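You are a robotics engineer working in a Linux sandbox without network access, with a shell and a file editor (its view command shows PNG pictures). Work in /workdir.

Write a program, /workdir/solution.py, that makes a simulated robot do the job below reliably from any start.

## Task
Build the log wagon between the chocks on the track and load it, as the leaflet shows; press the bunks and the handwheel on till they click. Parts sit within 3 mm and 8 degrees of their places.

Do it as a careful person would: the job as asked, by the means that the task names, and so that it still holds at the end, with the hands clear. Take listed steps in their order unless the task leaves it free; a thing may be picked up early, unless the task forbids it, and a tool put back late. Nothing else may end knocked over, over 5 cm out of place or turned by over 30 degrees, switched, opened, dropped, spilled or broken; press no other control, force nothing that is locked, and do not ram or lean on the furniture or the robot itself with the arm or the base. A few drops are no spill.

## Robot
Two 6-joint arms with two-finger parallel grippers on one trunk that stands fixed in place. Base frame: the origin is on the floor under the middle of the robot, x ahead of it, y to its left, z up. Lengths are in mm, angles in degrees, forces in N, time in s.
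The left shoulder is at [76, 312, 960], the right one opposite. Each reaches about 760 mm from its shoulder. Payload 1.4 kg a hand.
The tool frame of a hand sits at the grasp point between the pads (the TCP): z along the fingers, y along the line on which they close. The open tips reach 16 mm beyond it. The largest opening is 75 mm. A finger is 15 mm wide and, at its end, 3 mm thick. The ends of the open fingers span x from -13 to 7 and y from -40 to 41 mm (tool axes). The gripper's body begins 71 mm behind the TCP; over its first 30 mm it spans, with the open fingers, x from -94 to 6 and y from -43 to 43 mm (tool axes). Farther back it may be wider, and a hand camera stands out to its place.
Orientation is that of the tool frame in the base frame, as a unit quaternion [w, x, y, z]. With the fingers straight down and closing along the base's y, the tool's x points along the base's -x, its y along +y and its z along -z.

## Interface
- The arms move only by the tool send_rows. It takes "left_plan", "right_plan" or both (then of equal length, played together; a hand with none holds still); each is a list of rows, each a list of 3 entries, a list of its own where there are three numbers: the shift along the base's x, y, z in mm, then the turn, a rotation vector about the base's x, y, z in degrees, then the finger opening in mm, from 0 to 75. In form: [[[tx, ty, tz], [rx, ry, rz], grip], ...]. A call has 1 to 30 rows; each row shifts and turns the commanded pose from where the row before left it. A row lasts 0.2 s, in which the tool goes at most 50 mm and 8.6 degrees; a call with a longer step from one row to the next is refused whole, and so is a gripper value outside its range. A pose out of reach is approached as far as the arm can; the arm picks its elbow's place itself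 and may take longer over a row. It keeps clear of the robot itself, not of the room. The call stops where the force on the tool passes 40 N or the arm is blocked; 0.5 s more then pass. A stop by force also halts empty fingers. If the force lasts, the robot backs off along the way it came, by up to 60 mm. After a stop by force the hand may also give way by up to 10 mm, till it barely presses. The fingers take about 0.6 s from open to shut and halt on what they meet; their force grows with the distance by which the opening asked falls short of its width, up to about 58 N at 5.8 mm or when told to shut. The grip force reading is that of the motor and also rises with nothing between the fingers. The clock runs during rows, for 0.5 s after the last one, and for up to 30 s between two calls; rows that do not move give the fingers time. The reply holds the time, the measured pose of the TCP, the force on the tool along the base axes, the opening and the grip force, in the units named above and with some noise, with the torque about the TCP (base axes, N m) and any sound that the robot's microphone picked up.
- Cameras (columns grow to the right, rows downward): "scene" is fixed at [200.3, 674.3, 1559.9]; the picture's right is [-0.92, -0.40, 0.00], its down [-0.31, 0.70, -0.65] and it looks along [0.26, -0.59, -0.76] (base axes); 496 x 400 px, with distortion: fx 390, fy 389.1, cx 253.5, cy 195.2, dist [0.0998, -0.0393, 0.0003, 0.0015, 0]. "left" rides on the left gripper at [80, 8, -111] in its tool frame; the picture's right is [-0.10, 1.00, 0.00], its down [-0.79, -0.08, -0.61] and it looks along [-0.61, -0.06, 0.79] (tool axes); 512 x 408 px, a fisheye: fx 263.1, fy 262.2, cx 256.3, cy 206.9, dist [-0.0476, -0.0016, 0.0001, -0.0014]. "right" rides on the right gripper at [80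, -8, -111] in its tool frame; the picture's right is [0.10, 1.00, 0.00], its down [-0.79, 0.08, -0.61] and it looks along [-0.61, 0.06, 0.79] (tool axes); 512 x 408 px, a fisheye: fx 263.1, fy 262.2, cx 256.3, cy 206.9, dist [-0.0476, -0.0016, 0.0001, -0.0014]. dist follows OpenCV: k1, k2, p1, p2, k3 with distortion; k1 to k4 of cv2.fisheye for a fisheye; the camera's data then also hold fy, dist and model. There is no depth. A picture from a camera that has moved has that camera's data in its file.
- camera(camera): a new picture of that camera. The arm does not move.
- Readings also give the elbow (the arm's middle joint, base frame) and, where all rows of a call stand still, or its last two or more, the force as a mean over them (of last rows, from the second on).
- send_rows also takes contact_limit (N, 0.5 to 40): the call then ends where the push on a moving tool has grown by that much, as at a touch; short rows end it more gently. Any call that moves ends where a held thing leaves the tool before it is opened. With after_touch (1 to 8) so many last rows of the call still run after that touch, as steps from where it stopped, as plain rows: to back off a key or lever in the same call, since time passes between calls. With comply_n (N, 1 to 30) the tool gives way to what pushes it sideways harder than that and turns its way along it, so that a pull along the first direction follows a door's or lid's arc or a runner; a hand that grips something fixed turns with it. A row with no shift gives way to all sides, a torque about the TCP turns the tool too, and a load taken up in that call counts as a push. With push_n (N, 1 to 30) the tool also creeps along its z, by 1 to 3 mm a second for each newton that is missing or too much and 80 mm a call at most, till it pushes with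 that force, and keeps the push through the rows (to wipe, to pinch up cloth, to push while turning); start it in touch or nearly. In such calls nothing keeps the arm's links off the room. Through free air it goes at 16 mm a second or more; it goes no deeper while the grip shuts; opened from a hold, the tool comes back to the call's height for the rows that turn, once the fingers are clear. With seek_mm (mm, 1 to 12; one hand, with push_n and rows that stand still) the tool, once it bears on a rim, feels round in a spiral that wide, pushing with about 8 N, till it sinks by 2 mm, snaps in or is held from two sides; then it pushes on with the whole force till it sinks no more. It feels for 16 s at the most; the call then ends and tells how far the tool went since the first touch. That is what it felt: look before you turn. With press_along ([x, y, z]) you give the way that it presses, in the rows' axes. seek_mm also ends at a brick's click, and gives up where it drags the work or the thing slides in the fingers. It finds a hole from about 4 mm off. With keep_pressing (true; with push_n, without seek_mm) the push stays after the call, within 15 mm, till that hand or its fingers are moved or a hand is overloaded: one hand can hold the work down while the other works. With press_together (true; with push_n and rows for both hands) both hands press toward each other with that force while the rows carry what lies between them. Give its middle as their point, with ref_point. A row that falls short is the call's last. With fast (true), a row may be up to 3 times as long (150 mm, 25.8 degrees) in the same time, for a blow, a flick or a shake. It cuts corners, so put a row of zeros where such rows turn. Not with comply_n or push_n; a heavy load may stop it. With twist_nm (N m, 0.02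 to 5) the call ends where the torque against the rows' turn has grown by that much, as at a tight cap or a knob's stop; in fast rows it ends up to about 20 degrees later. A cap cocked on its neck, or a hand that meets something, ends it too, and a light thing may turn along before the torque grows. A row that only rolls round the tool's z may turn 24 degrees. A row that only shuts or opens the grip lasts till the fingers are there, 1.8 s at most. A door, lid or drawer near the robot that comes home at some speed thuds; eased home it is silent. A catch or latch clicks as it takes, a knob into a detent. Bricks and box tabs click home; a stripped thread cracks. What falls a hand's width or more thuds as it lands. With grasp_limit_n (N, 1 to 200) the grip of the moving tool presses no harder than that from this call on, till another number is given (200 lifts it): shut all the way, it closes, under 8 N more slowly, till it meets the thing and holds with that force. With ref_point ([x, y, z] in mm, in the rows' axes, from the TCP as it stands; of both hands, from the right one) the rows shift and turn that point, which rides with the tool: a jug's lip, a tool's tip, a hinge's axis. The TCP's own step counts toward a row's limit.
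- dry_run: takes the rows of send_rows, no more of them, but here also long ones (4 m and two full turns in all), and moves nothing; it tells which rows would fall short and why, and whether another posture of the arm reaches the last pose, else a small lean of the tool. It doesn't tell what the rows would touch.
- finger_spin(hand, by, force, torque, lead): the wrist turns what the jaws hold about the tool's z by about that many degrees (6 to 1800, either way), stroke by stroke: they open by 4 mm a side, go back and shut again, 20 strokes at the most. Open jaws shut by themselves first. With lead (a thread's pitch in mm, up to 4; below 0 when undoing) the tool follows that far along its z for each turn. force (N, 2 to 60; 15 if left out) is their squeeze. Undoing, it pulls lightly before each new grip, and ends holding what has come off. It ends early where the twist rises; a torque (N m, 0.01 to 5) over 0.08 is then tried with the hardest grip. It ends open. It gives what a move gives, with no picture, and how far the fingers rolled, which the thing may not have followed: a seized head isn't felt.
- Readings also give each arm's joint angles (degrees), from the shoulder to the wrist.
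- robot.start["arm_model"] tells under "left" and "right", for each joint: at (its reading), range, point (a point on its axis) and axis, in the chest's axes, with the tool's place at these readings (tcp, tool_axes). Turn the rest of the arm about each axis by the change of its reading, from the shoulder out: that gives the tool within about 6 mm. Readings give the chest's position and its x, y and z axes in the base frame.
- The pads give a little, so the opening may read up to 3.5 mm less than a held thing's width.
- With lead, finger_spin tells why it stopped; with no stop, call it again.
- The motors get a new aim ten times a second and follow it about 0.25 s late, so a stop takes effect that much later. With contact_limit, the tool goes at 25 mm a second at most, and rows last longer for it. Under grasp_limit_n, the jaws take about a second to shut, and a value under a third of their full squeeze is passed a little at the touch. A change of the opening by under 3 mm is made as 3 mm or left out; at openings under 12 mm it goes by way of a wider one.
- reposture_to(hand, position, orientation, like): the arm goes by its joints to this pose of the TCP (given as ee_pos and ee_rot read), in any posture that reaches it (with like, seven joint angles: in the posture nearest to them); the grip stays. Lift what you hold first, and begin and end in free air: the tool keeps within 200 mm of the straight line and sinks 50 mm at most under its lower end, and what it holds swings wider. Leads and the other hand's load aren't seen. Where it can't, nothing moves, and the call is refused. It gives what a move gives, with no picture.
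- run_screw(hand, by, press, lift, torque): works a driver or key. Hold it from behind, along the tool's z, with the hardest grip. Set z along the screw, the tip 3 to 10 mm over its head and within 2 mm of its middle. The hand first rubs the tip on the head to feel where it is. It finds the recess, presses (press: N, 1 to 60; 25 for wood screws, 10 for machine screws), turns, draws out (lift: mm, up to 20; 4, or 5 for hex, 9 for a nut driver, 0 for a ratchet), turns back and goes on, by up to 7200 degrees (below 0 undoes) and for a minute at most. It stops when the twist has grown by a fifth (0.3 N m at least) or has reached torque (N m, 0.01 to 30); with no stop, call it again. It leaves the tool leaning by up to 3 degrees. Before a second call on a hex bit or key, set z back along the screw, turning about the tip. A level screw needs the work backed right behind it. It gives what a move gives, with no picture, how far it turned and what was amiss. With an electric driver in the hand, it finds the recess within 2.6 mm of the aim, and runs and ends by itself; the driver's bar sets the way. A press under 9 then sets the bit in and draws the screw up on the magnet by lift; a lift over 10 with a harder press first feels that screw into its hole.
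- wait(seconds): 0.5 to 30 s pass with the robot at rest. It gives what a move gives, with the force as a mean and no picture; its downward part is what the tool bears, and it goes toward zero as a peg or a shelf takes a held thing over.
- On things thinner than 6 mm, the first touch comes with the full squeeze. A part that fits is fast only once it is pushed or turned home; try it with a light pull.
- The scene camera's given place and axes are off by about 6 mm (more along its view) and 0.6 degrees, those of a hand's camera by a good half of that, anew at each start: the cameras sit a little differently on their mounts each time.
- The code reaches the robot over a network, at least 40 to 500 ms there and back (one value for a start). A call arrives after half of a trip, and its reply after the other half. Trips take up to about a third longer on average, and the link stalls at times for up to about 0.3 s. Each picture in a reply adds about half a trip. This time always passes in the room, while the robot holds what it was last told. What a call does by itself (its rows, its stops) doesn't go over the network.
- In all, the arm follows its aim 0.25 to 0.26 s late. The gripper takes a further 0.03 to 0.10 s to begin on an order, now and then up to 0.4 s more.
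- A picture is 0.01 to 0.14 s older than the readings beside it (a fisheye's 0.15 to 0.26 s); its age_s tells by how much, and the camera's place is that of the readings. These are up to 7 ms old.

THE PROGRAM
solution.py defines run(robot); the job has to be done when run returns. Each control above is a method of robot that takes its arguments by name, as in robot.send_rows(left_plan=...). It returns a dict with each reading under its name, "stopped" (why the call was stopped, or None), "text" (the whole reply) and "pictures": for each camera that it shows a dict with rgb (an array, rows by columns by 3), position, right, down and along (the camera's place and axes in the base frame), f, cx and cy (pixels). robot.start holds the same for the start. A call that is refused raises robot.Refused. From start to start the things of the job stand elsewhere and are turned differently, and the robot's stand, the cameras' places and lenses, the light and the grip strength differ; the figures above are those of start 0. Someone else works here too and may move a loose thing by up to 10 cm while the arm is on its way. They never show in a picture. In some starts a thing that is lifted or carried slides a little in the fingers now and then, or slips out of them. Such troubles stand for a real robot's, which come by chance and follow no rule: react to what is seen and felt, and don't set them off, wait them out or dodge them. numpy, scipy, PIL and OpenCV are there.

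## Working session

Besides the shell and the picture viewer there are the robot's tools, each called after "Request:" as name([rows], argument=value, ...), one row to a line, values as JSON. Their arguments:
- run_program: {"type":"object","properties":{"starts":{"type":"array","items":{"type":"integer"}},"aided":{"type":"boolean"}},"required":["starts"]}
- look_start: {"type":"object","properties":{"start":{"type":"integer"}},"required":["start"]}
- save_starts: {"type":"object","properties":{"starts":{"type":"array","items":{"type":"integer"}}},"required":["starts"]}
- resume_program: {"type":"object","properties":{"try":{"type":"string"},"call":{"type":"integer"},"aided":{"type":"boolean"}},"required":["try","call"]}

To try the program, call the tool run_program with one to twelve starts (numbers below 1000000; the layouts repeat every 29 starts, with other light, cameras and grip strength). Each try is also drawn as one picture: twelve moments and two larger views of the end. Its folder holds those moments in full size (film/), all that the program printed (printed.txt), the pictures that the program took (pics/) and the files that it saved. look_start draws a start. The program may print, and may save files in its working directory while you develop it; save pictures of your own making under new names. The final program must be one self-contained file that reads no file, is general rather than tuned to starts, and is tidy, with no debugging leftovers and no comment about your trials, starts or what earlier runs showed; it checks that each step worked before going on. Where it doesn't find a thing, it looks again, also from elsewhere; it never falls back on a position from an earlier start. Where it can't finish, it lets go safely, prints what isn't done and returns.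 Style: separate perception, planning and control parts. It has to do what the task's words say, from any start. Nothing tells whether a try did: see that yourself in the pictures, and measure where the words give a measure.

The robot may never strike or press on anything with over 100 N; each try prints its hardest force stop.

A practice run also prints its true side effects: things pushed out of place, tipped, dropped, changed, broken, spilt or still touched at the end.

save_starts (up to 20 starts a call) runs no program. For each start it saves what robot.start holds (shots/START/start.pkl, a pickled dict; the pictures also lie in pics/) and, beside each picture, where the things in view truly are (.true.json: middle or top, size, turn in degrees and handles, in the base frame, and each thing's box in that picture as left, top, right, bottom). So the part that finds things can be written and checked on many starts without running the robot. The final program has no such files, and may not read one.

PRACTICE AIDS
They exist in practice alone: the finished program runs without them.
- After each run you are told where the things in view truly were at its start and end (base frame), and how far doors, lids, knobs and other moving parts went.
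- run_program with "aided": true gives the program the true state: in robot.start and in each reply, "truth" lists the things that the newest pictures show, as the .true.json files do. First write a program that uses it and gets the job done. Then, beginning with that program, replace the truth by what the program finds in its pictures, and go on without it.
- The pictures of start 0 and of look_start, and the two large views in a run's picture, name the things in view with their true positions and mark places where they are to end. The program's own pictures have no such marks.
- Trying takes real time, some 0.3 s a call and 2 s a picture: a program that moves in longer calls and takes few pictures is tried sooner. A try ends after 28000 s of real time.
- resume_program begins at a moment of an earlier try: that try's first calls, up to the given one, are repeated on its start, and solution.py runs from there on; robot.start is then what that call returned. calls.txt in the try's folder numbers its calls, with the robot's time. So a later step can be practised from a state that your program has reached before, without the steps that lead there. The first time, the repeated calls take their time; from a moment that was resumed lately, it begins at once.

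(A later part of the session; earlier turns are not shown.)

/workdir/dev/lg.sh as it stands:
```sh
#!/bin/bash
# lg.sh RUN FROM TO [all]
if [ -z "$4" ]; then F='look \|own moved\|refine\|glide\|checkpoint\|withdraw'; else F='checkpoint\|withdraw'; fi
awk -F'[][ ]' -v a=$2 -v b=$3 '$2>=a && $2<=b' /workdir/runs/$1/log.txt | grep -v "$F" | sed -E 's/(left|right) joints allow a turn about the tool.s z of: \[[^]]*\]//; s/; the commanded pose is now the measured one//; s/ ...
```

```bash
cd /workdir && for r in runs/076_start*; do echo "== $r"; grep -hE "PRINT|CLIP|PATH|met something|Traceback" $r/log.txt | cut -c1-170 | head -14; grep -h FORCE $r/log.txt | awk '{print $5}' | sort -n | tail -1; done
```

```text
== runs/076_start230
[163 68s]    PATH 3 0.2s
[203 83s]    PATH 3 0.1s
[216 84s]    PATH 3 0.3s
[263 97s]    PATH 3 0.7s
[359 109s]    PATH 3 0.1s
[491 127s]    PATH 3 0.3s
[692 158s]    PATH 3 0.3s
[720 163s]    PATH 3 0.3s
[808 176s]    PATH 3 0.4s
[821 178s]    PATH 3 0.5s
[870 230s]    PATH 3 0.2s
[870 230s]    CLIP right [0.  0.  2.4 0.  0.  0. ]
[930 243s]    PATH 3 0.4s
[988 257s] PRINT The wagon is built and loaded.
8
== runs/076_start231
[27 6s]    PATH 3 0.1s
[63 44s]    PATH None 0.3s
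[63 44s]    PATH None 0.3s
[63 45s]    PATH None 0.3s
[113 57s]    PATH 3 0.4s
[172 68s]    PATH 3 0.2s
[174 69s]    PATH 3 0.8s
[209 85s]    PATH 3 0.6s
[223 87s]    PATH 3 0.4s
[267 105s]    PATH 3 1.0s
[296 109s]    PATH 3 0.2s
[350 115s]    PATH 3 0.2s
[411 127s]    PATH 3 0.1s
[456 146s]    PATH 3 0.4s
11
== runs/076_start233
[165 69s]    PATH 3 0.3s
[216 89s]    PATH 3 0.5s
[218 89s]    PATH 3 0.2s
[272 112s]    PATH 3 0.6s
[305 118s]    PATH None 0.5s
[305 118s]    PATH 3 0.6s
[335 125s]    PATH 3 0.2s
[394 143s]    PATH 3 0.2s
[438 152s]    PATH 3 0.3s
[520 168s]    PATH 3 0.4s
[679 195s]    PATH None 0.8s
[720 203s]    PATH 3 0.3s
[767 215s]    PATH 3 0.2s
[781 217s]    PATH 3 0.4s
== runs/076_start234
[26 6s]    PATH 3 0.0s
[104 51s]    PATH 3 0.3s
[150 60s]    PATH 3 0.3s
[162 63s]    PATH 3 0.3s
[213 79s]    PATH 3 0.2s
[255 91s]    PATH 3 0.2s
[268 92s]    PATH 3 0.3s
[344 103s]    PATH 3 0.2s
[415 111s]    PATH 3 0.2s
[451 116s]    PATH 3 0.4s
[594 142s]    PATH 3 0.2s
[747 164s]    PATH 3 0.2s
[758 165s]    PATH 3 0.3s
[819 180s]    PATH 3 0.2s
== runs/076_start236
[172 69s]    PATH 3 0.3s
[212 84s]    PATH 3 0.2s
[256 93s]    PATH 3 0.3s
[270 94s]    PATH 3 0.3s
[339 106s]    PATH 3 0.2s
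[385 111s]    PATH 3 0.1s
[613 143s] PRINT far stake of the right bunk: the frame is not where it was
[624 148s] PRINT far stake of the right bunk: the left arm was stopped: out of reach
[662 154s]    PATH 3 0.5s
[688 161s]    PATH 3 0.6s
[844 183s]    PATH 3 0.6s
[891 197s] PRINT near log: the log is not where it was
[892 198s] PRINT near log: the left arm was stopped: stopped in row 5 (left hand): the held thing left the tool; the commanded pose is now the measured one
[919 241s]    CLIP right [0.  0.  3.1 0.  0.  0. ]
21
== runs/076_start237
[62 52s] PRINT left wheelset: the wheelset is not where it was
[191 88s]    PATH 3 0.3s
[192 88s] PRINT frame: the left arm was stopped: stopped in row 12 (left hand): the held thing left the tool; the commanded pose is now the measured one
[248 112s]    PATH 3 0.1s
[259 113s]    PATH 3 0.1s
[293 132s]    PATH 3 0.2s
[391 148s]    PATH 3 0.1s
[473 158s]    PATH 3 0.2s
[604 179s]    PATH 3 0.3s
[810 211s]    PATH 3 0.3s
[845 224s]    PATH 3 0.2s
[856 225s]    PATH 3 0.3s
[895 234s]    PATH 3 0.3s
[908 236s]    PATH 3 0.7s
8
== runs/076_start238
[150 70s]    PATH 3 0.2s
[161 73s]    PATH 3 0.2s
[207 90s]    PATH 3 0.1s
[220 91s]    PATH 3 0.3s
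[251 103s]    PATH 3 0.1s
[263 105s]    PATH 3 0.4s
[463 133s]    PATH 3 0.4s
[573 151s] PRINT far stake of the right bunk: the frame is not where it was
[668 170s]    PATH 3 0.2s
[755 183s]    PATH 3 0.3s
[769 185s]    PATH 3 0.4s
[826 202s]    PATH 3 0.5s
[876 215s]    PATH 3 0.7s
[902 218s]    PATH 3 0.5s
9
== runs/076_start240
[62 56s]    PATH 3 0.1s
[187 81s]    PATH 3 0.3s
[228 97s]    PATH 3 0.2s
[241 99s]    PATH 3 0.4s
[316 112s]    PATH 4 0.7s
[326 113s]    PATH 3 0.1s
[364 116s]    PATH 3 0.4s
[450 129s]    PATH 3 0.7s
[536 141s]    PATH 3 0.3s
[616 156s]    PATH 3 0.3s
[684 165s]    PATH 3 0.2s
[992 215s]    PATH 3 0.4s
[1026 227s]    PATH 3 0.3s
[1040 229s]    PATH 3 0.4s
9
== runs/076_start241
[162 66s]    PATH 3 0.2s
[212 84s]    PATH 3 0.3s
[214 85s]    PATH 3 0.7s
[242 99s]    PATH 3 0.8s
[244 100s]    PATH 3 0.5s
[259 102s]    PATH 3 1.1s
[390 122s]    PATH 3 0.1s
[620 160s]    PATH 3 0.2s
[647 166s]    PATH 3 0.2s
[730 176s]    PATH 3 0.4s
[801 194s]    PATH 3 0.4s
[847 205s]    PATH 3 0.4s
[849 206s]    PATH 3 0.4s
[918 226s] PRINT The wagon is built and loaded.
== runs/076_start244
[161 69s]    PATH 3 0.2s
[174 72s]    PATH 3 0.2s
[250 96s]    PATH 3 0.3s
[298 113s]    PATH 3 0.4s
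[376 126s]    PATH 3 0.1s
[439 133s] PRINT right bunk: the bunk is not where it was
[459 138s]    PATH 3 0.2s
[505 147s]    PATH 3 0.3s
[690 178s]    PATH 3 0.2s
[818 195s]    PATH 3 0.3s
[855 208s]    PATH 3 0.2s
[869 210s]    PATH 3 0.5s
[905 219s]    PATH 3 0.4s
[917 220s]    PATH 3 0.3s
9
== runs/076_start245
[192 67s]    PATH 3 0.3s
[232 84s]    PATH 3 0.2s
[245 86s]    PATH 3 0.2s
[247 87s]    PATH 3 0.3s
[279 107s]    PATH 3 0.3s
[292 108s]    PATH 3 0.3s
[309 112s] PRINT right coupler: the coupler is not where it was
[314 113s]    PATH 3 0.1s
[343 122s]    PATH 3 0.2s
[386 129s]    PATH 3 0.1s
[462 137s]    PATH 3 0.2s
[512 147s]    PATH 3 0.7s
[931 202s]    PATH 3 0.5s
[985 217s]    PATH 3 0.3s
8
== runs/076_start246
[146 69s]    PATH 3 0.2s
[158 72s]    PATH 3 0.2s
[197 93s]    PATH 3 0.2s
[290 110s]    PATH 3 0.1s
[316 112s] PRINT right coupler: the coupler is not where it was
[317 112s]    PATH 3 0.1s
[381 121s]    PATH 3 0.6s
[391 122s]    PATH 3 0.2s
[408 124s]    PATH 3 0.2s
[417 125s]    PATH 3 0.2s
[436 127s]    PATH 3 0.3s
[500 137s]    PATH 3 0.3s
[545 148s]    PATH 3 0.2s
[620 160s]    PATH 3 0.2s
9
```

View /workdir/runs/076_start245/film.png

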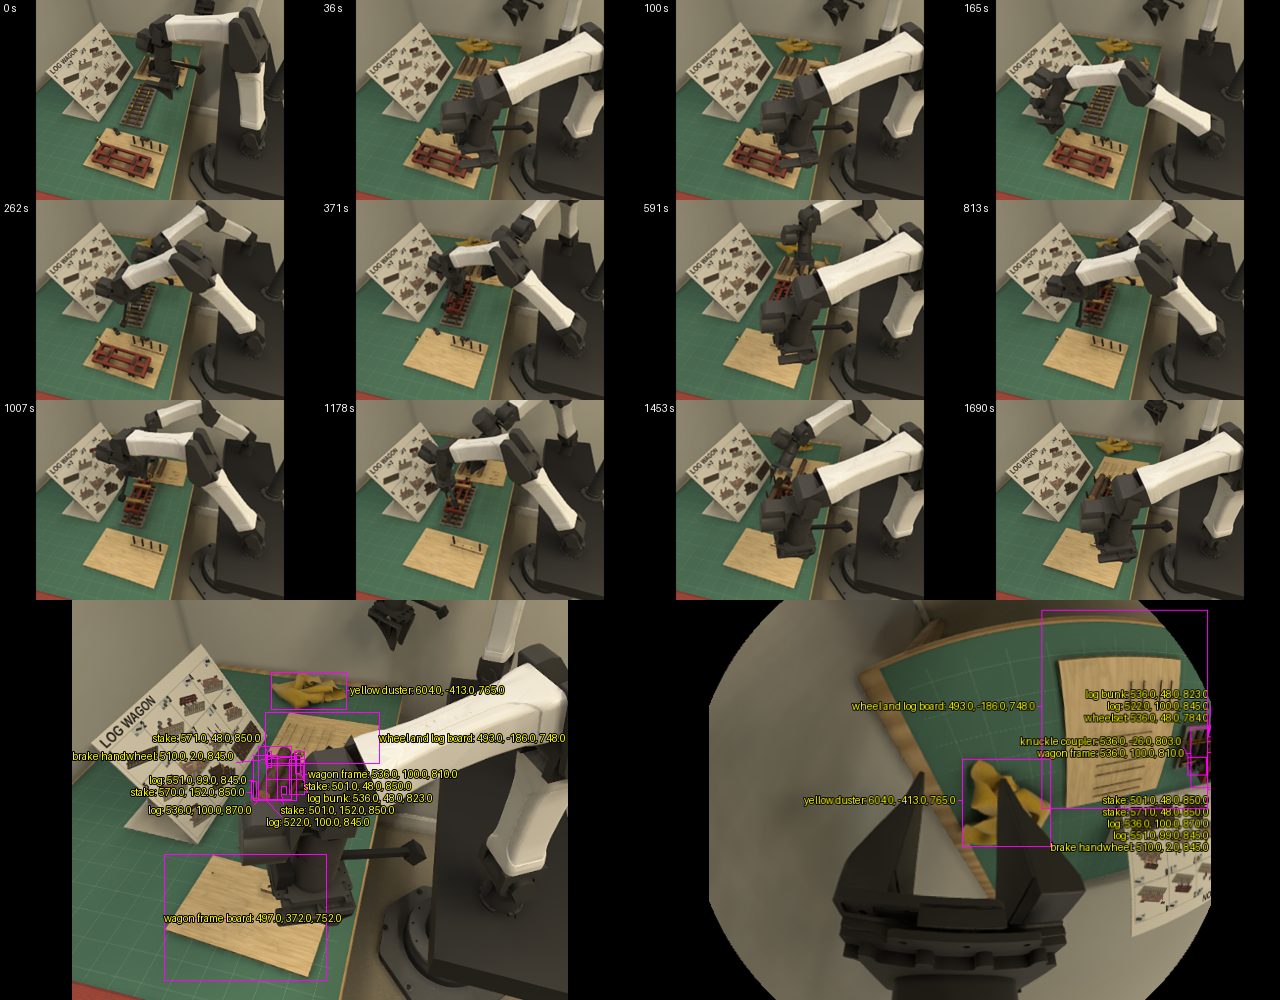

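```bash
cd /workdir && for r in runs/076_start*; do echo "== $r"; grep -hE "PRINT" $r/log.txt | cut -c1-150 | head -14; done; grep -n FORCE runs/076_start236/log.txt | cut -c1-170 | tail; W=170 dev/lg.sh 076_start236 596 640 a | head -90
```

```text
== runs/076_start230
[988 257s] PRINT The wagon is built and loaded.
[988 257s] PRINT calls 988 cpu 257
== runs/076_start231
[1038 255s] PRINT The wagon is built and loaded.
[1038 255s] PRINT calls 1038 cpu 255
== runs/076_start233
[881 243s] PRINT The wagon is built and loaded.
[881 243s] PRINT calls 881 cpu 243
== runs/076_start234
[927 206s] PRINT The wagon is built and loaded.
[927 206s] PRINT calls 927 cpu 206
== runs/076_start236
[613 143s] PRINT far stake of the right bunk: the frame is not where it was
[624 148s] PRINT far stake of the right bunk: the left arm was stopped: out of reach
[891 197s] PRINT near log: the log is not where it was
[892 198s] PRINT near log: the left arm was stopped: stopped in row 5 (left hand): the held thing left the tool; the commanded pose is now the measure
[1020 266s] PRINT last look: the stake is not where it was
[1047 273s] PRINT The wagon is built and loaded.
[1047 273s] PRINT calls 1047 cpu 273
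== runs/076_start237
[62 52s] PRINT left wheelset: the wheelset is not where it was
[192 88s] PRINT frame: the left arm was stopped: stopped in row 12 (left hand): the held thing left the tool; the commanded pose is now the measured o
[1008 255s] PRINT The wagon is built and loaded.
[1008 255s] PRINT calls 1008 cpu 255
== runs/076_start238
[573 151s] PRINT far stake of the right bunk: the frame is not where it was
[956 231s] PRINT The wagon is built and loaded.
[956 231s] PRINT calls 956 cpu 231
== runs/076_start240
[1148 254s] PRINT The wagon is built and loaded.
[1148 254s] PRINT calls 1148 cpu 254
== runs/076_start241
[918 226s] PRINT The wagon is built and loaded.
[918 226s] PRINT calls 918 cpu 226
== runs/076_start244
[439 133s] PRINT right bunk: the bunk is not where it was
[922 222s] PRINT top log: the frame is not where it was
[933 227s] PRINT top log: the right arm was stopped: out of reach
[1018 246s] PRINT The wagon is built and loaded.
[1018 246s] PRINT calls 1018 cpu 246
== runs/076_start245
[309 112s] PRINT right coupler: the coupler is not where it was
[1113 245s] PRINT The wagon is built and loaded.
[1113 245s] PRINT calls 1113 cpu 245
== runs/076_start246
[316 112s] PRINT right coupler: the coupler is not where it was
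[1176 264s] PRINT The wagon is built and loaded.
[1176 264s] PRINT calls 1176 cpu 264
534:[624 148s]    FORCE left 21 [ 2.  20.3  2.3] learn True 40 held stake lag 93.7
536:[625 148s]    FORCE left 17 [-3.3 17.1 -1.3] learn False 5 held stake lag 5.4
538:[626 148s]    FORCE right 18 [ -6.2 -13.8 -10. ] learn False 5 held None lag 28.6
837:[925 244s]    FORCE right 9 [4.  7.7 0.3] learn True 7 held log lag 3.8
596 look 595 left share 0.94 innov [ 0.27 0.01 0.29 -0.02 -0.01 0.03] doubt 0.33
596 look 596 right share 0.96 innov [ 0.41 -0.21 -0.15 -0.06 -0.01 -0.17] doubt 0.46
596 stake 0.37/49 0.75/53 own moved [ 0.14 -0.07 -0.11 0.05 0.15 -0.01] at [457.09 43.83 835.02]
596 frame 0.81/461 0.75/499 own moved [ 0.03 -0.03 -0.11 -0.06 0.02 0.01] at [421.07 96.05 774.23]
596 bunk 0.86/116 0.86/121 own moved [-0.04 -0.04 0.05 -0.06 0.06 0.02] at [421.46 43.93 815.28]
598 glide left left -0.6 off [-0.45 0.4 ] F [-1.9 2.5 -0.8] 2 calls
602 glide left left -0.5 off [0.05 0.13] F [ 1.5 -1.6 1.5] 4 calls
602 align [-0.14 0.05 10.05] 0.1
611 glide left left -0.0 off [ 8.81 -1.19] F [ 4.4 -1.7 9.5] 9 calls
613 look 612 left share 0.95 innov [ 2.24 0.62 1.06 0.07 -0.39 0.1 ] doubt 0.35
613 look 613 right share 0.94 innov [-0.21 0.06 0.21 0. -0. 0.05] doubt 0.48
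613 stake 0.48/49 0.76/55 own moved [ 0.28 -0.07 0.14 0.38 0.27 -0. ] at [468.04 43.68 825.66]
613 frame MISSING 0.16/454 0.40/499 own moved [ 0. 0. 0. 0. -0. -0.] at [421.08 96.04 774.23]
613 bunk MISSING 0.17/109 0.28/121 own moved [ 0. 0. 0. -0. 0. 0.] at [421.47 43.93 815.29]
613 PRINT far stake of the right bunk: the frame is not where it was
618 look 618 right share 0.96 innov [-0.47 0.37 -0.3 -0.09 -0.08 0.15] doubt 0.46
620 look 620 right share 0.94 innov [-0.4 0.01 -1.26 -0.02 -0.01 0.05] doubt 0.50
622 look 622 right share 0.95 innov [ 0.96 -0.33 1.26 0.22 0.05 -0.16] doubt 0.40
622 search [421.55 96.62 774.21]
624 >> send_rows {} None left hand out of reach, approached as far as the arm can: row 5 (row 5: the arm would meet the other arm; short by 12.0 mm and 1.0 degrees) / 
624 FORCE left 21 [ 2. 20.3 2.3] learn True 40 held stake lag 93.7
624 PRINT far stake of the right bunk: the left arm was stopped: out of reach
625 FORCE left 17 [-3.3 17.1 -1.3] learn False 5 held stake lag 5.4
626 FORCE right 18 [ -6.2 -13.8 -10. ] learn False 5 held None lag 28.6
630 look 630 left share 0.96 innov [-0.37 3.05 -2.5 1.02 -0.14 0.1 ] doubt 0.31
630 stake 0.69/44 own moved [-2. -0.26 -4.51 0.06 -0.91 -0.13] at [282.15 76. 771.88]
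632 look 632 left share 0.90 innov [ 0.91 0.05 -0.22 -0.04 -0.14 0.01] doubt 0.26
632 stake 0.70/44 own moved [-0.14 0.05 0. -0.07 -0.19 0.01] at [282.42 96.2 753.25]
638 glide left left -0.1 off [ 0.54 -0.08] F [ 0.6 -0.8 -0.1] 6 calls
640 let_go [ 1.6 -0.3 -1.2]
```

```bash
cd /workdir && cat src/70_job.py
```

```text
# ======================================================================================================
# Control: the job
# ======================================================================================================

FITTINGS = {BUNK: Pressing, LOG: Laying}


class Job(Searcher):
    """Fills the wagon's places one after the other, and makes good what goes wrong on the way."""

    def __init__(self, robot):
        super().__init__(robot)
        self.places, self.efforts, self.tried = [], collections.Counter(), []
        self.bound_for, self.rack, self.reviewed = None, None, False

    def build(self):
        self.survey()
        self.places = wagon_places(self.scene.of(TRACK)[0])
        self.fill()

    def fill(self):
        while max(self.efforts.values(), default=0) < 16:
            place = self.next_place()
            self.efforts[place] += 1
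            try:
                if self.link.popped:
                    self.find_unsnapped()
                elif self.doubts():
                    self.clear_doubts()
                elif place:
                    self.reviewed = False
                    self.work_on(place)
                elif self.reviewed:
                    return
                else:
                    self.review()
            except Trouble as trouble:
                print(f"{place.name if place else 'last look'}: {trouble}")
                self.break_off()

    def break_off(self):
        for hand in self.hands:
            with contextlib.suppress(Trouble):
                self.withdraw(hand)

    def finish(self):
        """Leaves the hands empty and clear of the wagon."""
        self.break_off()
        for hand in self.hands:
            with contextlib.suppress(Trouble):
                if hand.held:
                    self.put_away(hand)
                self.park(hand)

    def holder(self, thing):
        return next((hand for hand in self.hands if hand.held is thing), None)

    def in_place(self, thing):
        return any(place.part is thing and place.filled for place in self.places)

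    def loose(self, kind):
        return [thing for thing in self.scene.of(kind) if not self.in_place(thing)]

    def next_place(self):
        """The first place that lacks its part. A part that has come to lie in an empty place counts as put in."""
        for place in self.places:
            for part in self.loose(place.kind) if place.below.part and not place.filled else ():
                if place.holds(part) and not self.holder(part):
                    place.take_in(part)
        return next((place for place in self.places if not place.done), None)

    def doubts(self):
        """The things that were not where they had been, or seem to have left their places.

        While a hand is full, only those of the wagon count."""
        busy = any(hand.held for hand in self.hands)
        return [thing for thing in self.scene.things if not self.holder(thing)
                and (thing.doubted and not busy or thing.carrier and (thing.doubted or not self.in_place(thing)))]

    def clear_doubts(self):
        for thing in self.doubts():
            place = next((place for place in self.places if place.part is thing), None)
            found = thing.pose if place and place.clicked else self.search(thing.kind, thing)
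            thing.doubted, thing.inspected, thing.lost = False, True, found is None
            if found is not None:
                thing.pose = thing.kind.nearest(found, thing.pose)
                if place and place.below.kind is TRACK and not place.filled:
                    self.scene.take_along(place)
                if place and thing.kind is FRAME and thing.carrier:
                    self.scene.roll_along(place)
            if not self.in_place(thing):
                thing.mount_on(None)

    def find_unsnapped(self):
        """After a pop, the snapped part that stands highest is the one that has come off."""
        self.link.popped, heights = False, {}
        for place in (place for place in self.places if place.clicked):
            found = self.inspect(place.part)
            if found is not None:
                place.part.pose = place.kind.nearest(found, place.part.pose)
            heights[place] = np.inf if found is None else place.miss(place.part)[0][2]
        if heights:
            place = max(heights, key=heights.get)
            place.clicked, place.tries, place.part.doubted = False, 0, heights[place] == np.inf

    def blockers(self, place):
        """What lies in a place or over it, the topmost first: all but the parts up to it and what rides on such a part."""
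        fine = [other.part for other in self.places[:self.places.index(place) + 1] if other.filled]
        things = [thing for thing in self.scene.things if thing.kind not in LANDMARKS and thing not in fine
                  and thing.carrier not in self.scene.of(place.kind)]
        return sorted(filter(place.blocked_by, things), key=lambda thing: -thing.centre[2])

    def plan_clearing(self, parts):
        """A part to set down on the mat, and how: by one of its own grips, or else pinched as it lies."""
        arms = [hand.arm for hand in self.hands]
        for rough, part in itertools.product((False, True), parts):
            transfer = Route(arms, part, as_it_lies(part) if rough else part.kind, None, self.scene, self.tried).nearer()
            if transfer:
                return part, transfer
        return None

    def plan_unloading(self, place):
        """How to take off the last of the later parts beside a place, where they leave the fingers no room."""
        middle = apply(place.over(), [place.kind.centre])
        later = [other.part for other in self.places[self.places.index(place) + 1:]
                 if other.filled and not other.clicked and other.part.solids.distance(middle)[0] < 60]
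        clearing = self.plan_clearing(later[-1:])
        if clearing is None:
            raise Trouble("no hand has room to put it in")
        return clearing

    def plan(self, place, parts):
        """Which of the parts to move next for a place, and how."""
        arms = [hand.arm for hand in self.hands]
        routes = [Route(arms, part, part.kind, place.over(), self.scene, self.tried) for part in parts]
        if not any(route.can_put() for route in routes):
            return self.plan_unloading(place)
        best, limit = None, np.inf
        for route in routes:
            transfer = route.direct(limit)
            if transfer:
                best, limit = (route.part, transfer), transfer.cost
        limit -= DETOUR
        for route in routes:
            transfer = route.staged(limit)
            if transfer:
                best, limit = (route.part, transfer), transfer.cost - 2
        return best or self.plan_clearing(parts)

    def work_on(self, place):
        """Takes one step towards filling a place."""
        hand = next((hand for hand in self.hands if hand.held), None)
        bound_for, self.bound_for = self.bound_for, None
        if hand and bound_for and bound_for in (place, self.rack):
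            return self.fit(hand, bound_for)
        if hand:
            part = hand.held
            self.put_away(hand)
            part.doubted = True
            return
        parts, blockers = self.loose(place.kind), self.blockers(place)
        if len(blockers) == 1 and blockers[0] in parts and not place.filled:
            parts = blockers
        elif clearing := self.plan_clearing(blockers[:1]):
            return self.carry_out(place, *clearing)
        if place.filled:
            return Snapping(self, place).run()
        if plan := parts and self.plan(place, parts):
            return self.carry_out(place, *plan)
        for part in parts:
            part.doubted = not part.inspected
        if not self.doubts() and not self.rake_nearer(parts):
            self.find_another(place)

    def find_another(self, place):
        found = self.search(place.kind)
        if found is None:
            self.efforts[place] += 5
            raise Trouble(f"no {place.kind.name} was found that a hand can take")
        self.scene.things.append(Thing(place.kind, found))

    def rake_nearer(self, parts):
        """Borrows a stake to rake in a part that no hand can grasp where it lies; tells whether it could."""
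        for part, hand in itertools.product(parts, self.hands):
            plan = plan_raking(hand.arm, part, [stake for stake in self.loose(STAKE) if stake is not part], self.scene)
            if plan:
                stake, hold = plan
                self.rack = next((hole for board in self.scene.of(FRAME_BOARD) for hole in rack_places(board)
                                  if hole.holds(stake)), None)
                self.park(self.other(hand))
                self.take(hand, stake, hold)
                self.bound_for = self.rack
                self.rake(hand, part)
                return True
        return False

    def carry_out(self, place, part, transfer):
        hand = self.left if transfer.arm is self.left.arm else self.right
        self.park(self.other(hand))
        self.tried.append(transfer.take.tool)
        self.take(hand, part, transfer.take)
        self.tried[-1] = transfer.put.tool
        if transfer.stage:
            self.set_down(hand, transfer.stage)
            part.doubted |= transfer.take.grip.rough
        else:
            self.bound_for = place
            self.fit(hand, place)
        if transfer.stage or place.filled:
            self.tried.pop()

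    def fit(self, hand, place):
        FITTINGS.get(place.kind, Fitting)(self, hand, place).run()

    def review(self):
        """Looks over both ends of the wagon, to see whether all is still in its place."""
        frame = self.scene.of(FRAME)[0]
        for side in SIDES:
            point = apply(frame.pose, (75 * side, 0, 65))
            for hand in self.hands:
                self.park(hand)
            eyes = [hand for hand in self.hands if self.face(hand, point, 200, 42, range(-40, 41, 20))]
            parts = [part for part in self.scene.of(COUPLER, HANDWHEEL, STAKE, LOG)
                     if np.linalg.norm(part.centre - point) < 90 and not part.lost]
            if eyes:
                self.see(eyes, {part: LAID if part.kind is LOG else SEATED for part in [frame, *parts]})
        self.reviewed = True


def run(robot):
    job = Job(robot)
    try:
        job.build()
    except Exception as error:
        print("The work broke off:", error)
    job.finish()
    undone = [place.name for place in job.places if not place.done or place.part.lost]
    if job.places and not undone:
        print("The wagon is built and loaded.")
    else:
        print("Not done:", ", ".join(undone) or "the whole wagon")
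```

```bash
cd /workdir && W=200 dev/lg.sh 076_start244 915 945 a | head -50; sed -n 528,540p runs/076_start236/log.txt | cut -c1-400; ls src; wc -l src/*
```

```text
915 look 915 right share 0.95 innov [ 0.15 1.65 0.57 0.09 -0.08 0.23] doubt 0.25
915 log 0.51/113 own moved [ 0.02 -0.04 -0.02 -0.08 0. 0.05] at [ 546.93 -204.12 765.81]
917 look 917 right share 0.94 innov [-0.42 0.3 -1.32 -0.04 0.13 -0.03] doubt 0.27
917 log 0.51/122 own moved [ 0.1 0.07 0.09 -0.05 0.1 -0.02] at [ 544.52 -203.89 789.54]
917 take opening 28.5
917 PATH 3 0.3s
922 look 921 right share 0.95 innov [-0.14 0.83 -1.07 -0.67 -0.17 0.18] doubt 0.39
922 look 922 left share 0.00 innov [-3.48 -1.1 1.49 -0.02 -0.05 -0.02] doubt 0.92
922 log 0.52/121 0.74/65 own moved [ 1.27 -0.42 2.68 0.48 1.7 0.07] at [487.6 100.69 895.73]
922 frame MISSING 0.05/3 0.22/267 own moved [0. 0. 0. 0. 0. 0.] at [487.75 99.54 774.96]
922 PRINT top log: the frame is not where it was
923 FORCE right 9 [-7. -4.4 -2.2] learn False 5 held log lag 2.1
927 look 927 left share 0.93 innov [ 0.04 -0.28 0.62 0.23 -0.22 -0.1 ] doubt 0.73
929 look 929 left share 0.95 innov [ 0.9 0.13 0.95 0.18 -0.04 0.08] doubt 0.58
931 look 931 left share 0.86 innov [ 0.14 0.46 -0.27 0.31 -0.17 -0.13] doubt 0.63
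931 search [488.21 99.52 774.37]
933 >> send_rows {} None right hand out of reach, approached as far as the arm can: row 17 (row 17: the arm would meet the other arm; short by 7.0 mm and 1.0 degrees) / 
933 PRINT top log: the right arm was stopped: out of reach
939 look 939 right share 0.96 innov [ 0.24 -1.66 -2.44 -0.43 -0.13 0.06] doubt 0.23
939 log 0.51/120 own moved [ 0.04 -0.18 0.05 0.25 -0.06 0.11] at [324.4 101.43 777.39]
941 look 941 right share 0.96 innov [ 0.48 -0.41 0.05 0.02 -0.02 -0.14] doubt 0.21
941 log 0.50/120 own moved [ 0.05 -0.2 0.04 0.2 0.07 0.04] at [323.17 100.25 762.54]
[618 143s]   look 618 right share 0.96 innov [-0.47  0.37 -0.3  -0.09 -0.08  0.15] doubt 0.46
[620 144s]   look 620 right share 0.94 innov [-0.4   0.01 -1.26 -0.02 -0.01  0.05] doubt 0.50
[622 144s]   look 622 right share 0.95 innov [ 0.96 -0.33  1.26  0.22  0.05 -0.16] doubt 0.40
[622 148s]    search [421.55  96.62 774.21]
[622 148s] == checkpoint 0622 call 622
[624 148s]    >> send_rows {} None left hand out of reach, approached as far as the arm can: row 5 (row 5: the arm would meet the other arm; short by 12.0 mm and 1.0 degrees) / left joints allow a turn about the tool's z of: [0.0, -40.0]
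[624 148s]    FORCE left 21 [ 2.  20.3  2.3] learn True 40 held stake lag 93.7
[624 148s] PRINT far stake of the right bunk: the left arm was stopped: out of reach
[625 148s]    FORCE left 17 [-3.3 17.1 -1.3] learn False 5 held stake lag 5.4
[625 148s]    withdraw None
[626 148s]    FORCE right 18 [ -6.2 -13.8 -10. ] learn False 5 held None lag 28.6
[626 148s]    withdraw None
[626 148s] == checkpoint 0626 call 626
00_head.py
05_solids.py
10_camera.py
12_fingers.py
15_fit.py
16_register.py
20_parts.py
22_find.py
24_scene.py
30_arm.py
40_paths.py
42_grasps.py
43_pushes.py
44_raking.py
50_hand.py
60_worker.py
61_search.py
62_place.py
70_job.py
   101 src/00_head.py
   159 src/05_solids.py
   162 src/10_camera.py
    52 src/12_fingers.py
   153 src/15_fit.py
    53 src/16_register.py
   300 src/20_parts.py
   273 src/22_find.py
   149 src/24_scene.py
   169 src/30_arm.py
   201 src/40_paths.py
   200 src/42_grasps.py
    64 src/43_pushes.py
    63 src/44_raking.py
   246 src/50_hand.py
   220 src/60_worker.py
   132 src/61_search.py
   191 src/62_place.py
   241 src/70_job.py
  3129 total
```

```bash
cd /workdir && cat src/60_worker.py src/61_search.py
```

```text
# ======================================================================================================
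# Control: looking and moving with both arms
# ======================================================================================================

class Worker:
    """Both hands, in the scene that they see."""

    def __init__(self, robot):
        self.link, self.scene = Link(robot), Scene()
        self.left, self.right = self.hands = self.link.hands = [Hand(self.link, side) for side in ("left", "right")]

    def other(self, hand):
        return self.right if hand is self.left else self.left

    def obstacles(self, hand):
        """The groups of solids that a hand keeps clear of."""
        scene = self.scene
        return scene.table, scene.walls + scene.solids(hand.held), self.other(hand).solids.grown(ARMS_APART)

    def snap(self, hand):
        """A new picture, taken at rest and placed by the mat's grid."""
        for _ in range(3):
            view = View(self.link.call("camera", camera=hand.side)["pictures"][hand.side], hand.lens, hand.opening)
            if gap(view.pose, hand.kinematics.forward(hand.motors) @ hand.nominal_mount)[0] < 4:
                break
            self.link.call("wait", seconds=0.5)
        view.read, view.screens = hand.read, self.other(hand).solids
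        if hand.mount_support < 0.7 and not hand.held:
            mount, share = measure_mount(view, hand.nominal_mount)
            if share > hand.mount_support:
                hand.calibration.mount, hand.mount_support = mount, share
        view.mount = hand.calibration.mount
        expected, covariance = hand.calibration.expect(view.read)
        self.scene.origin = register(view, expected, covariance, self.scene.origin)
        if view.share and np.trace(covariance[:2, :2]) > 25:
            self.scene.pick_square(view)
        self.scene.views.append(view)
        return view

    def look(self, hands, spreads=None, expected=None):
        """Takes a picture with each hand and fits the given things anew. Gives those that should show but don't."""
        views = {hand: self.snap(hand) for hand in hands}
        shots = list(views.values())
        for hand, view in views.items():
            if hand.held:
                hand.held.carrier, hand.held.own = view, inverse(view.mount) @ hand.held.own
        if min(view.share for view in shots) < 0.8 or not spreads:
            self.scene.adjust({}, shots)
        priors, missing = {}, []
        for thing, spread in (spreads or {}).items():
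            fit, prior = self.scene.follow(thing, shots, spread, (expected or {}).get(thing, ()))
            if fit.support > LOOKS[thing.kind].least - 0.1:
                thing.pose, thing.lost, priors[thing] = fit.pose, False, prior
            elif self.scene.shows(thing, shots):
                missing.append(thing)
        if priors:
            self.scene.adjust(priors, shots)
        for hand, view in views.items():
            hand.calibration.learn(view.read, view.pose, view.covariance)
            if hand.held:
                hand.held.carrier, hand.held.own = hand, view.mount @ hand.held.own
        return missing

    def see(self, hands, spreads, expected=None):
        """As look, but each of the things has to show."""
        missing = self.look(hands, spreads, expected)
        for thing in missing:
            thing.doubted = True
        if missing:
            raise Trouble(f"the {missing[0].kind.name} is not where it was")

    def go(self, hand, posture):
        route = plan_path(hand.arm, hand.posture, posture, hand.opening, self.obstacles(hand), hand.load)
        if route is None:
            raise Trouble(f"no free way for the {hand.side} arm")
        hand.swing(route)

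    def park(self, hand):
        posture = parked(hand.arm, self.scene.room)
        if np.abs(hand.posture - posture).max() > 6:
            self.go(hand, posture)

    def face(self, hand, target, distance, elevation, azimuths=(0,), extra=Solids(), fault=None):
        """Brings the hand's camera to see a point; tells whether it could."""
        obstacles = self.obstacles(hand)
        postures = plan_views(hand.arm, np.array(target, float), hand.opening, union([*obstacles, extra]),
                              distance, elevation, azimuths, fault)
        postures = list(itertools.islice(postures, 8))
        for k, posture in enumerate(postures + postures[:2]):
            route = plan_path(hand.arm, hand.posture, posture, hand.opening, obstacles, roundabout=k >= len(postures))
            if route:
                hand.swing(route)
                return True
        return False

    def grasp(self, hand, thing, hold):
        """Shuts the fingers on a thing."""
        grip, spread = inverse(thing.pose) @ hold.tool, SEATED if thing.carrier else RESTING

        def tool_at(height):
            tool = thing.pose @ grip
            return shifted(tool, way_out(tool) * height)

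        hand.set_opening(hold.opening)
        self.go(hand, hand.arm.solve(tool_at(hold.hover)))
        self.see([hand], {thing: spread})
        hand.line(tool_at(16), 4)
        hand.line(tool_at(5), 3)
        (self.look if thing.carrier else self.see)([hand], {thing: spread})
        hand.glide(PAD, apply(tool_at(0), PAD), 1.5)
        if hand.force[2] > 12:
            hand.rise(1.5)
        opening = hand.set_opening(0)
        if not (hand.grips if hold.grip.rough else -4.0 < opening - hold.grip.width < 1.0):
            thing.doubted = True
            raise Trouble(f"the fingers shut to {opening:.0f} mm on the {thing.kind.name}")
        aside = apply(inverse(hand.tool) @ tool_at(0), PAD)[1]
        thing.pose = shifted(thing.pose, -aside * hand.tool[:3, 1])

    def take(self, hand, thing, hold):
        """Grasps a thing and lifts it clear."""
        self.grasp(hand, thing, hold)
        if not hold.grip.rough:
            self.look([hand], {thing: GRASPED})
        thing.mount_on(hand)
        hand.held = thing
        hand.rise(thing.kind.depth + 16)
        if not hold.grip.rough:
            self.see([hand], {thing: IN_HAND})

    def let_go(self, hand, hold):
        hand.held = None
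        hand.set_opening(hold.opening)
        hand.rise(hold.hover)

    def set_down(self, hand, stage):
        """Sets the held part down on the mat."""
        part = hand.held
        hold = plan_release(hand.arm, part, hand.opening + 1.5, stage.released, self.scene.room + self.scene.solids(part))
        if hold is None:
            raise Trouble(f"the {part.kind.name} can't be set down with this grip")
        part.own = inverse(hold.tool) @ stage.released
        self.go(hand, hand.arm.solve(shifted(hold.tool, 24 * EZ)))
        self.look([hand], {part: IN_HAND})
        hand.line(shifted(stage.released, 6 * EZ) @ inverse(part.own), 3)
        self.look([hand], {part: IN_HAND})
        hand.glide(apply(part.own, part.kind.centre), apply(stage.released, part.kind.centre) + 0.3 * EZ, 1.3, 3)
        part.mount_on(None)
        self.let_go(hand, hold)
        part.pose = shifted(stage.settled, (part.centre - apply(stage.settled, part.kind.centre)) * [1, 1, 0])
        part.doubted = bool(self.look([hand], {part: RESTING})) or part.toppled or not np.array_equal(*stage)

    def withdraw(self, hand):
        """Takes a hand up from what it was at when its work broke off."""
        part = hand.held
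        if part and not hand.grips:
            hand.held, part.doubted = None, True
            part.mount_on(None)
            part.pose = flat_pose(*part.centre[:2], MAT_Z) @ part.kind.lying(part.pose[:3, :3])
        elif hand.grips and not part:
            hand.set_opening(hand.opening + 10)
        if hand.arm.clearance(hand.posture[None], hand.opening, union(self.obstacles(hand)), hand.load)[0] < 10:
            hand.rise(HOVER)

    def put_away(self, hand):
        stage = plan_putting_away(hand.arm, hand.held, hand.opening + 1.5, self.scene)
        if stage is None:
            raise Trouble(f"there is no room to set the {hand.held.kind.name} down")
        self.park(self.other(hand))
        self.set_down(hand, stage)

    def touch(self, hand, touch, thing):
        """Stands the shut fingertips on a thing."""
        point, spread = apply(inverse(thing.pose) @ touch.tool, touch.tip), SEATED if thing.carrier else RESTING

        def tool_at(height):
            return shifted(touch.tool, apply(thing.pose, point) - apply(touch.tool, touch.tip) + height * EZ)

        hand.set_opening(0)
        self.go(hand, hand.arm.solve(tool_at(18)))
        self.see([hand], {thing: spread})
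        hand.line(tool_at(7), 3)
        self.look([hand], {thing: spread})
        hand.glide(touch.tip, apply(tool_at(0.5), touch.tip), 1.3)

    def press(self, hand, steadying=()):
        """Presses ever harder with what a hand grips till there is a click, and lets off again.

        Other hands, each with a point of its tool, steady the work meanwhile. The jolt of the click may stop the arm."""
        clicks, force = self.link.clicks, 0.0
        with contextlib.suppress(Trouble):
            while self.link.clicks == clicks and force < 36 and np.linalg.norm(hand.force) < 34:
                force += np.clip((35 - np.linalg.norm(hand.force)) / 2, 2, 6)
                for helper, tip in steadying:
                    helper.bear(tip, 3 + 0.6 * force)
                hand.bear(PAD, force)
        for presser, tip in ((hand, PAD), *steadying):
            presser.bear(tip, 0)

    def rake(self, hand, part):
        """Pushes a part with the stake that the hand holds, stroke by stroke, till it is easy to take."""
        stake, scene = hand.held, self.scene

        def tool_for(t, height=0.0):
            return shifted(t, height * EZ) @ inverse(stake.own)

        for _ in range(20):
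            others, planned = scene.solids(part, stake), part.centre
            stroke = plan_stroke(hand.arm, part, stake.own, scene.room, others)
            if stroke is None or easy_to_take(hand.arm, part, scene.room + others):
                return
            self.go(hand, hand.arm.solve(tool_for(stroke.first, 16)))
            self.see([hand], {part: RESTING, stake: IN_HAND})
            if np.linalg.norm(part.centre - planned) < 2:
                hand.line(tool_for(stroke.first, 5), 3)
                hand.glide(apply(stake.own, RAKE_TIP), apply(stroke.first, RAKE_TIP), 1.5)
                hand.line(tool_for(stroke.last), 3)
                hand.rise(16)
                part.pose = shifted(part.pose, stroke.shift)
                self.see([hand], {part: PUSHED})
# ======================================================================================================
# Control: looking for things
# ======================================================================================================

SURE = 0.06


class Searcher(Worker):
    """Takes the cameras to where things may be, till it has found them."""

    KIT = {FRAME_BOARD: 1, FRAME: 1, STAKE: 4, COUPLER: 2, HANDWHEEL: 1, LOG_BOARD: 1, LOG: 3, BUNK: 2, WHEELSET: 2}
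    # Where things are sought first, as corners of a region about the track's middle.
    LEFT, RIGHT = ((-240, 130), (300, 420)), ((-240, -470), (150, -100))
    TABLE = ((-250, -520), (320, 520))

    def survey(self):
        """Finds the track, the leaflet behind it and the kit on both sides."""
        scene = self.scene
        self.glance(self.left, ((390, 200, 0, 5), (400, 90, -15, 10), (430, 130, -20, 28), (430, 330, 10, 25)))
        if not self.gather(TRACK, 1, np.array([(330, -150), (700, 280)])):
            raise Trouble("the track was not found")
        self.right.calibration.share_origin(self.left.calibration)
        self.glance(self.right, ((390, -130, 10, 5), (400, -20, 20, 10), (420, -260, 0, 20)))
        track = scene.of(TRACK)[0]
        seen_by_both = refine(TRACK, track.pose, best_views(scene.views, track.centre), Solids())
        track.pose = TRACK.nearest(seen_by_both.pose, flat_pose(0, 0, 0, -90))
        scene.map_wall()
        if not self.gather(LEAFLET, 1, self.region(((190, -200), (290, 80)))):
            raise Trouble("the leaflet was not found")
        scene.headroom = 88
        self.scan(self.region(((-160, 0), (-140, 0))), ((0, 65),), 2)
        scene.map_mat()
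        for corners, ways, kinds in ((self.LEFT, ((0, 68), (-55, 52), (55, 52)), list(self.KIT)[:5]),
                                     (self.RIGHT, ((35, 62), (-40, 60)), list(self.KIT)[5:])):
            scene.views.clear()
            self.scan(self.region(corners), ways)
            for kind in kinds:
                hints = [board.pose @ hole for board in scene.of(FRAME_BOARD) for hole in stake_holes() if kind is STAKE]
                self.gather(kind, self.KIT[kind], self.region(corners), hints)
        scene.headroom = 0
        scene.views.clear()

    def glance(self, hand, spots):
        """First pictures from high up, from which an arm learns how it truly stands."""
        for x, y, yaw, lean in spots:
            self.go(hand, hand.arm.solve(pose((x, y, 900), about(EZ, yaw) @ about(EY, -lean) @ DOWN)))
            self.look([hand])
        self.park(hand)

    def region(self, corners):
        return self.scene.of(TRACK)[0].pose[:2, 3] + corners

    def scan(self, corners, ways, hands=1, distance=240, height=755):
        """Takes pictures of a region with the nearest empty hands, from each (azimuth, elevation)."""
        counts = np.maximum(np.round(np.ptp(corners, axis=0) / 200), 1)
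        spots = np.array(list(itertools.product(*(low + (high - low) * (np.arange(count) + 0.5) / count
                                                  for low, high, count in zip(*corners, counts)))))
        empty = [hand for hand in self.hands if hand.calibration.begun and not hand.held]
        away = np.array([np.linalg.norm(spots - hand.arm.base[:2], axis=1) for hand in empty])
        for hand, own in zip(empty, away):
            for spot in spots[(own == away.min(0)) | (own < 640) & (hands > 1)]:
                self.park(self.other(hand))
                for azimuth, elevation in ways:
                    if self.face(hand, (*spot, height), distance, elevation, (azimuth,)):
                        self.look([hand])

    def seek(self, kind, count, corners, hints=(), top=MAT_Z + 12, but=(), margin=0.0):
        """The poses of up to so many things of a kind; it looks again from elsewhere if need be."""
        found, top = [], MAT_Z if kind in LANDMARKS else top

        def find_more(hints):
            others = self.scene.solids(*but) + union(kind.shape.body.at(t) for t in found)
            more, doubtful = find(kind, list(self.scene.views), (*corners[0], MAT_Z), (*corners[1], top),
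                                  count - len(found), others, hints, margin)
            found.extend(more)
            return doubtful

        if hints:
            find_more(hints)
        for ways in (((-30, 75), (60, 45)), ((20, 50), (-70, 45)), ()):
            doubtful = find_more(()) if len(found) < count else []
            if len(found) == count or not ways:
                return found
            for spot in doubtful[:2]:
                self.scan(np.array([spot[:2]] * 2), ways, 1, 170 + min(kind.radius, 110), spot[2])
            if not doubtful or ways[0][0] > 0:
                self.scan(corners, ways[:1])

    def gather(self, kind, count, corners, hints=()):
        """Adds things of a kind to the scene; tells whether there were so many. One that has toppled needs a closer look."""
        found = [Thing(kind, t) for t in self.seek(kind, count, corners, hints)]
        for thing in found:
            thing.doubted = thing.toppled
        self.scene.things += found
        return len(found) == count

    def inspect(self, thing):
        """The pose of a thing that is still about where it was, from close pictures; or None."""
        scene, kind = self.scene, thing.kind
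        scene.views.clear()
        self.scan(np.array([thing.centre[:2]] * 2), ((0, 68), (-60, 45), (60, 45)), 1 + bool(thing.carrier),
                  170 + min(kind.radius, 90), thing.centre[2])
        views = best_views(scene.views, thing.centre)
        if thing.carrier and views:
            fit = scene.follow(thing, views, LAID if kind is LOG else LET_GO)[0]
            if fit.support > LOOKS[kind].least:
                return fit.pose
        others, low, high = scene.solids(thing), thing.centre - 40, thing.centre + 40
        for hints in ([thing.pose], ()):
            for t in find(kind, list(scene.views), (*low[:2], MAT_Z), high, 1, others, hints, SURE)[0]:
                return t
        return None

    def search(self, kind, lost=None):
        """The pose of a missing thing: round where it was last, or else anywhere on the table; or None."""
        scene, table = self.scene, self.region(self.TABLE)
        wagon = self.region(((-60, -150), (60, 150)))
        regions = [lost.centre[:2] + np.array([[-reach], [reach]]) for reach in (125, 230) if lost]
        regions += [self.region(corners) for corners in (self.LEFT, self.RIGHT, ((-240, -140), (150, 160)))]
        scene.headroom = 60
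        try:
            found = lost and self.inspect(lost)
            for k, corners in enumerate(np.clip(regions, *table) if found is None else ()):
                near = bool(lost) and k == 0
                scene.views.clear()
                self.scan(corners, ((0, 70), (-55, 50), (55, 50)) if near else ((-35, 62), (35, 62)), 1 + near, 240 + 40 * near)
                top = MAT_Z + (105 if ((corners[0] < wagon[1]) & (corners[1] > wagon[0])).all() else 30)
                for t in self.seek(kind, 1, corners, (), top, [lost] * bool(lost), SURE):
                    return t
            return found
        finally:
            scene.headroom = 0
```

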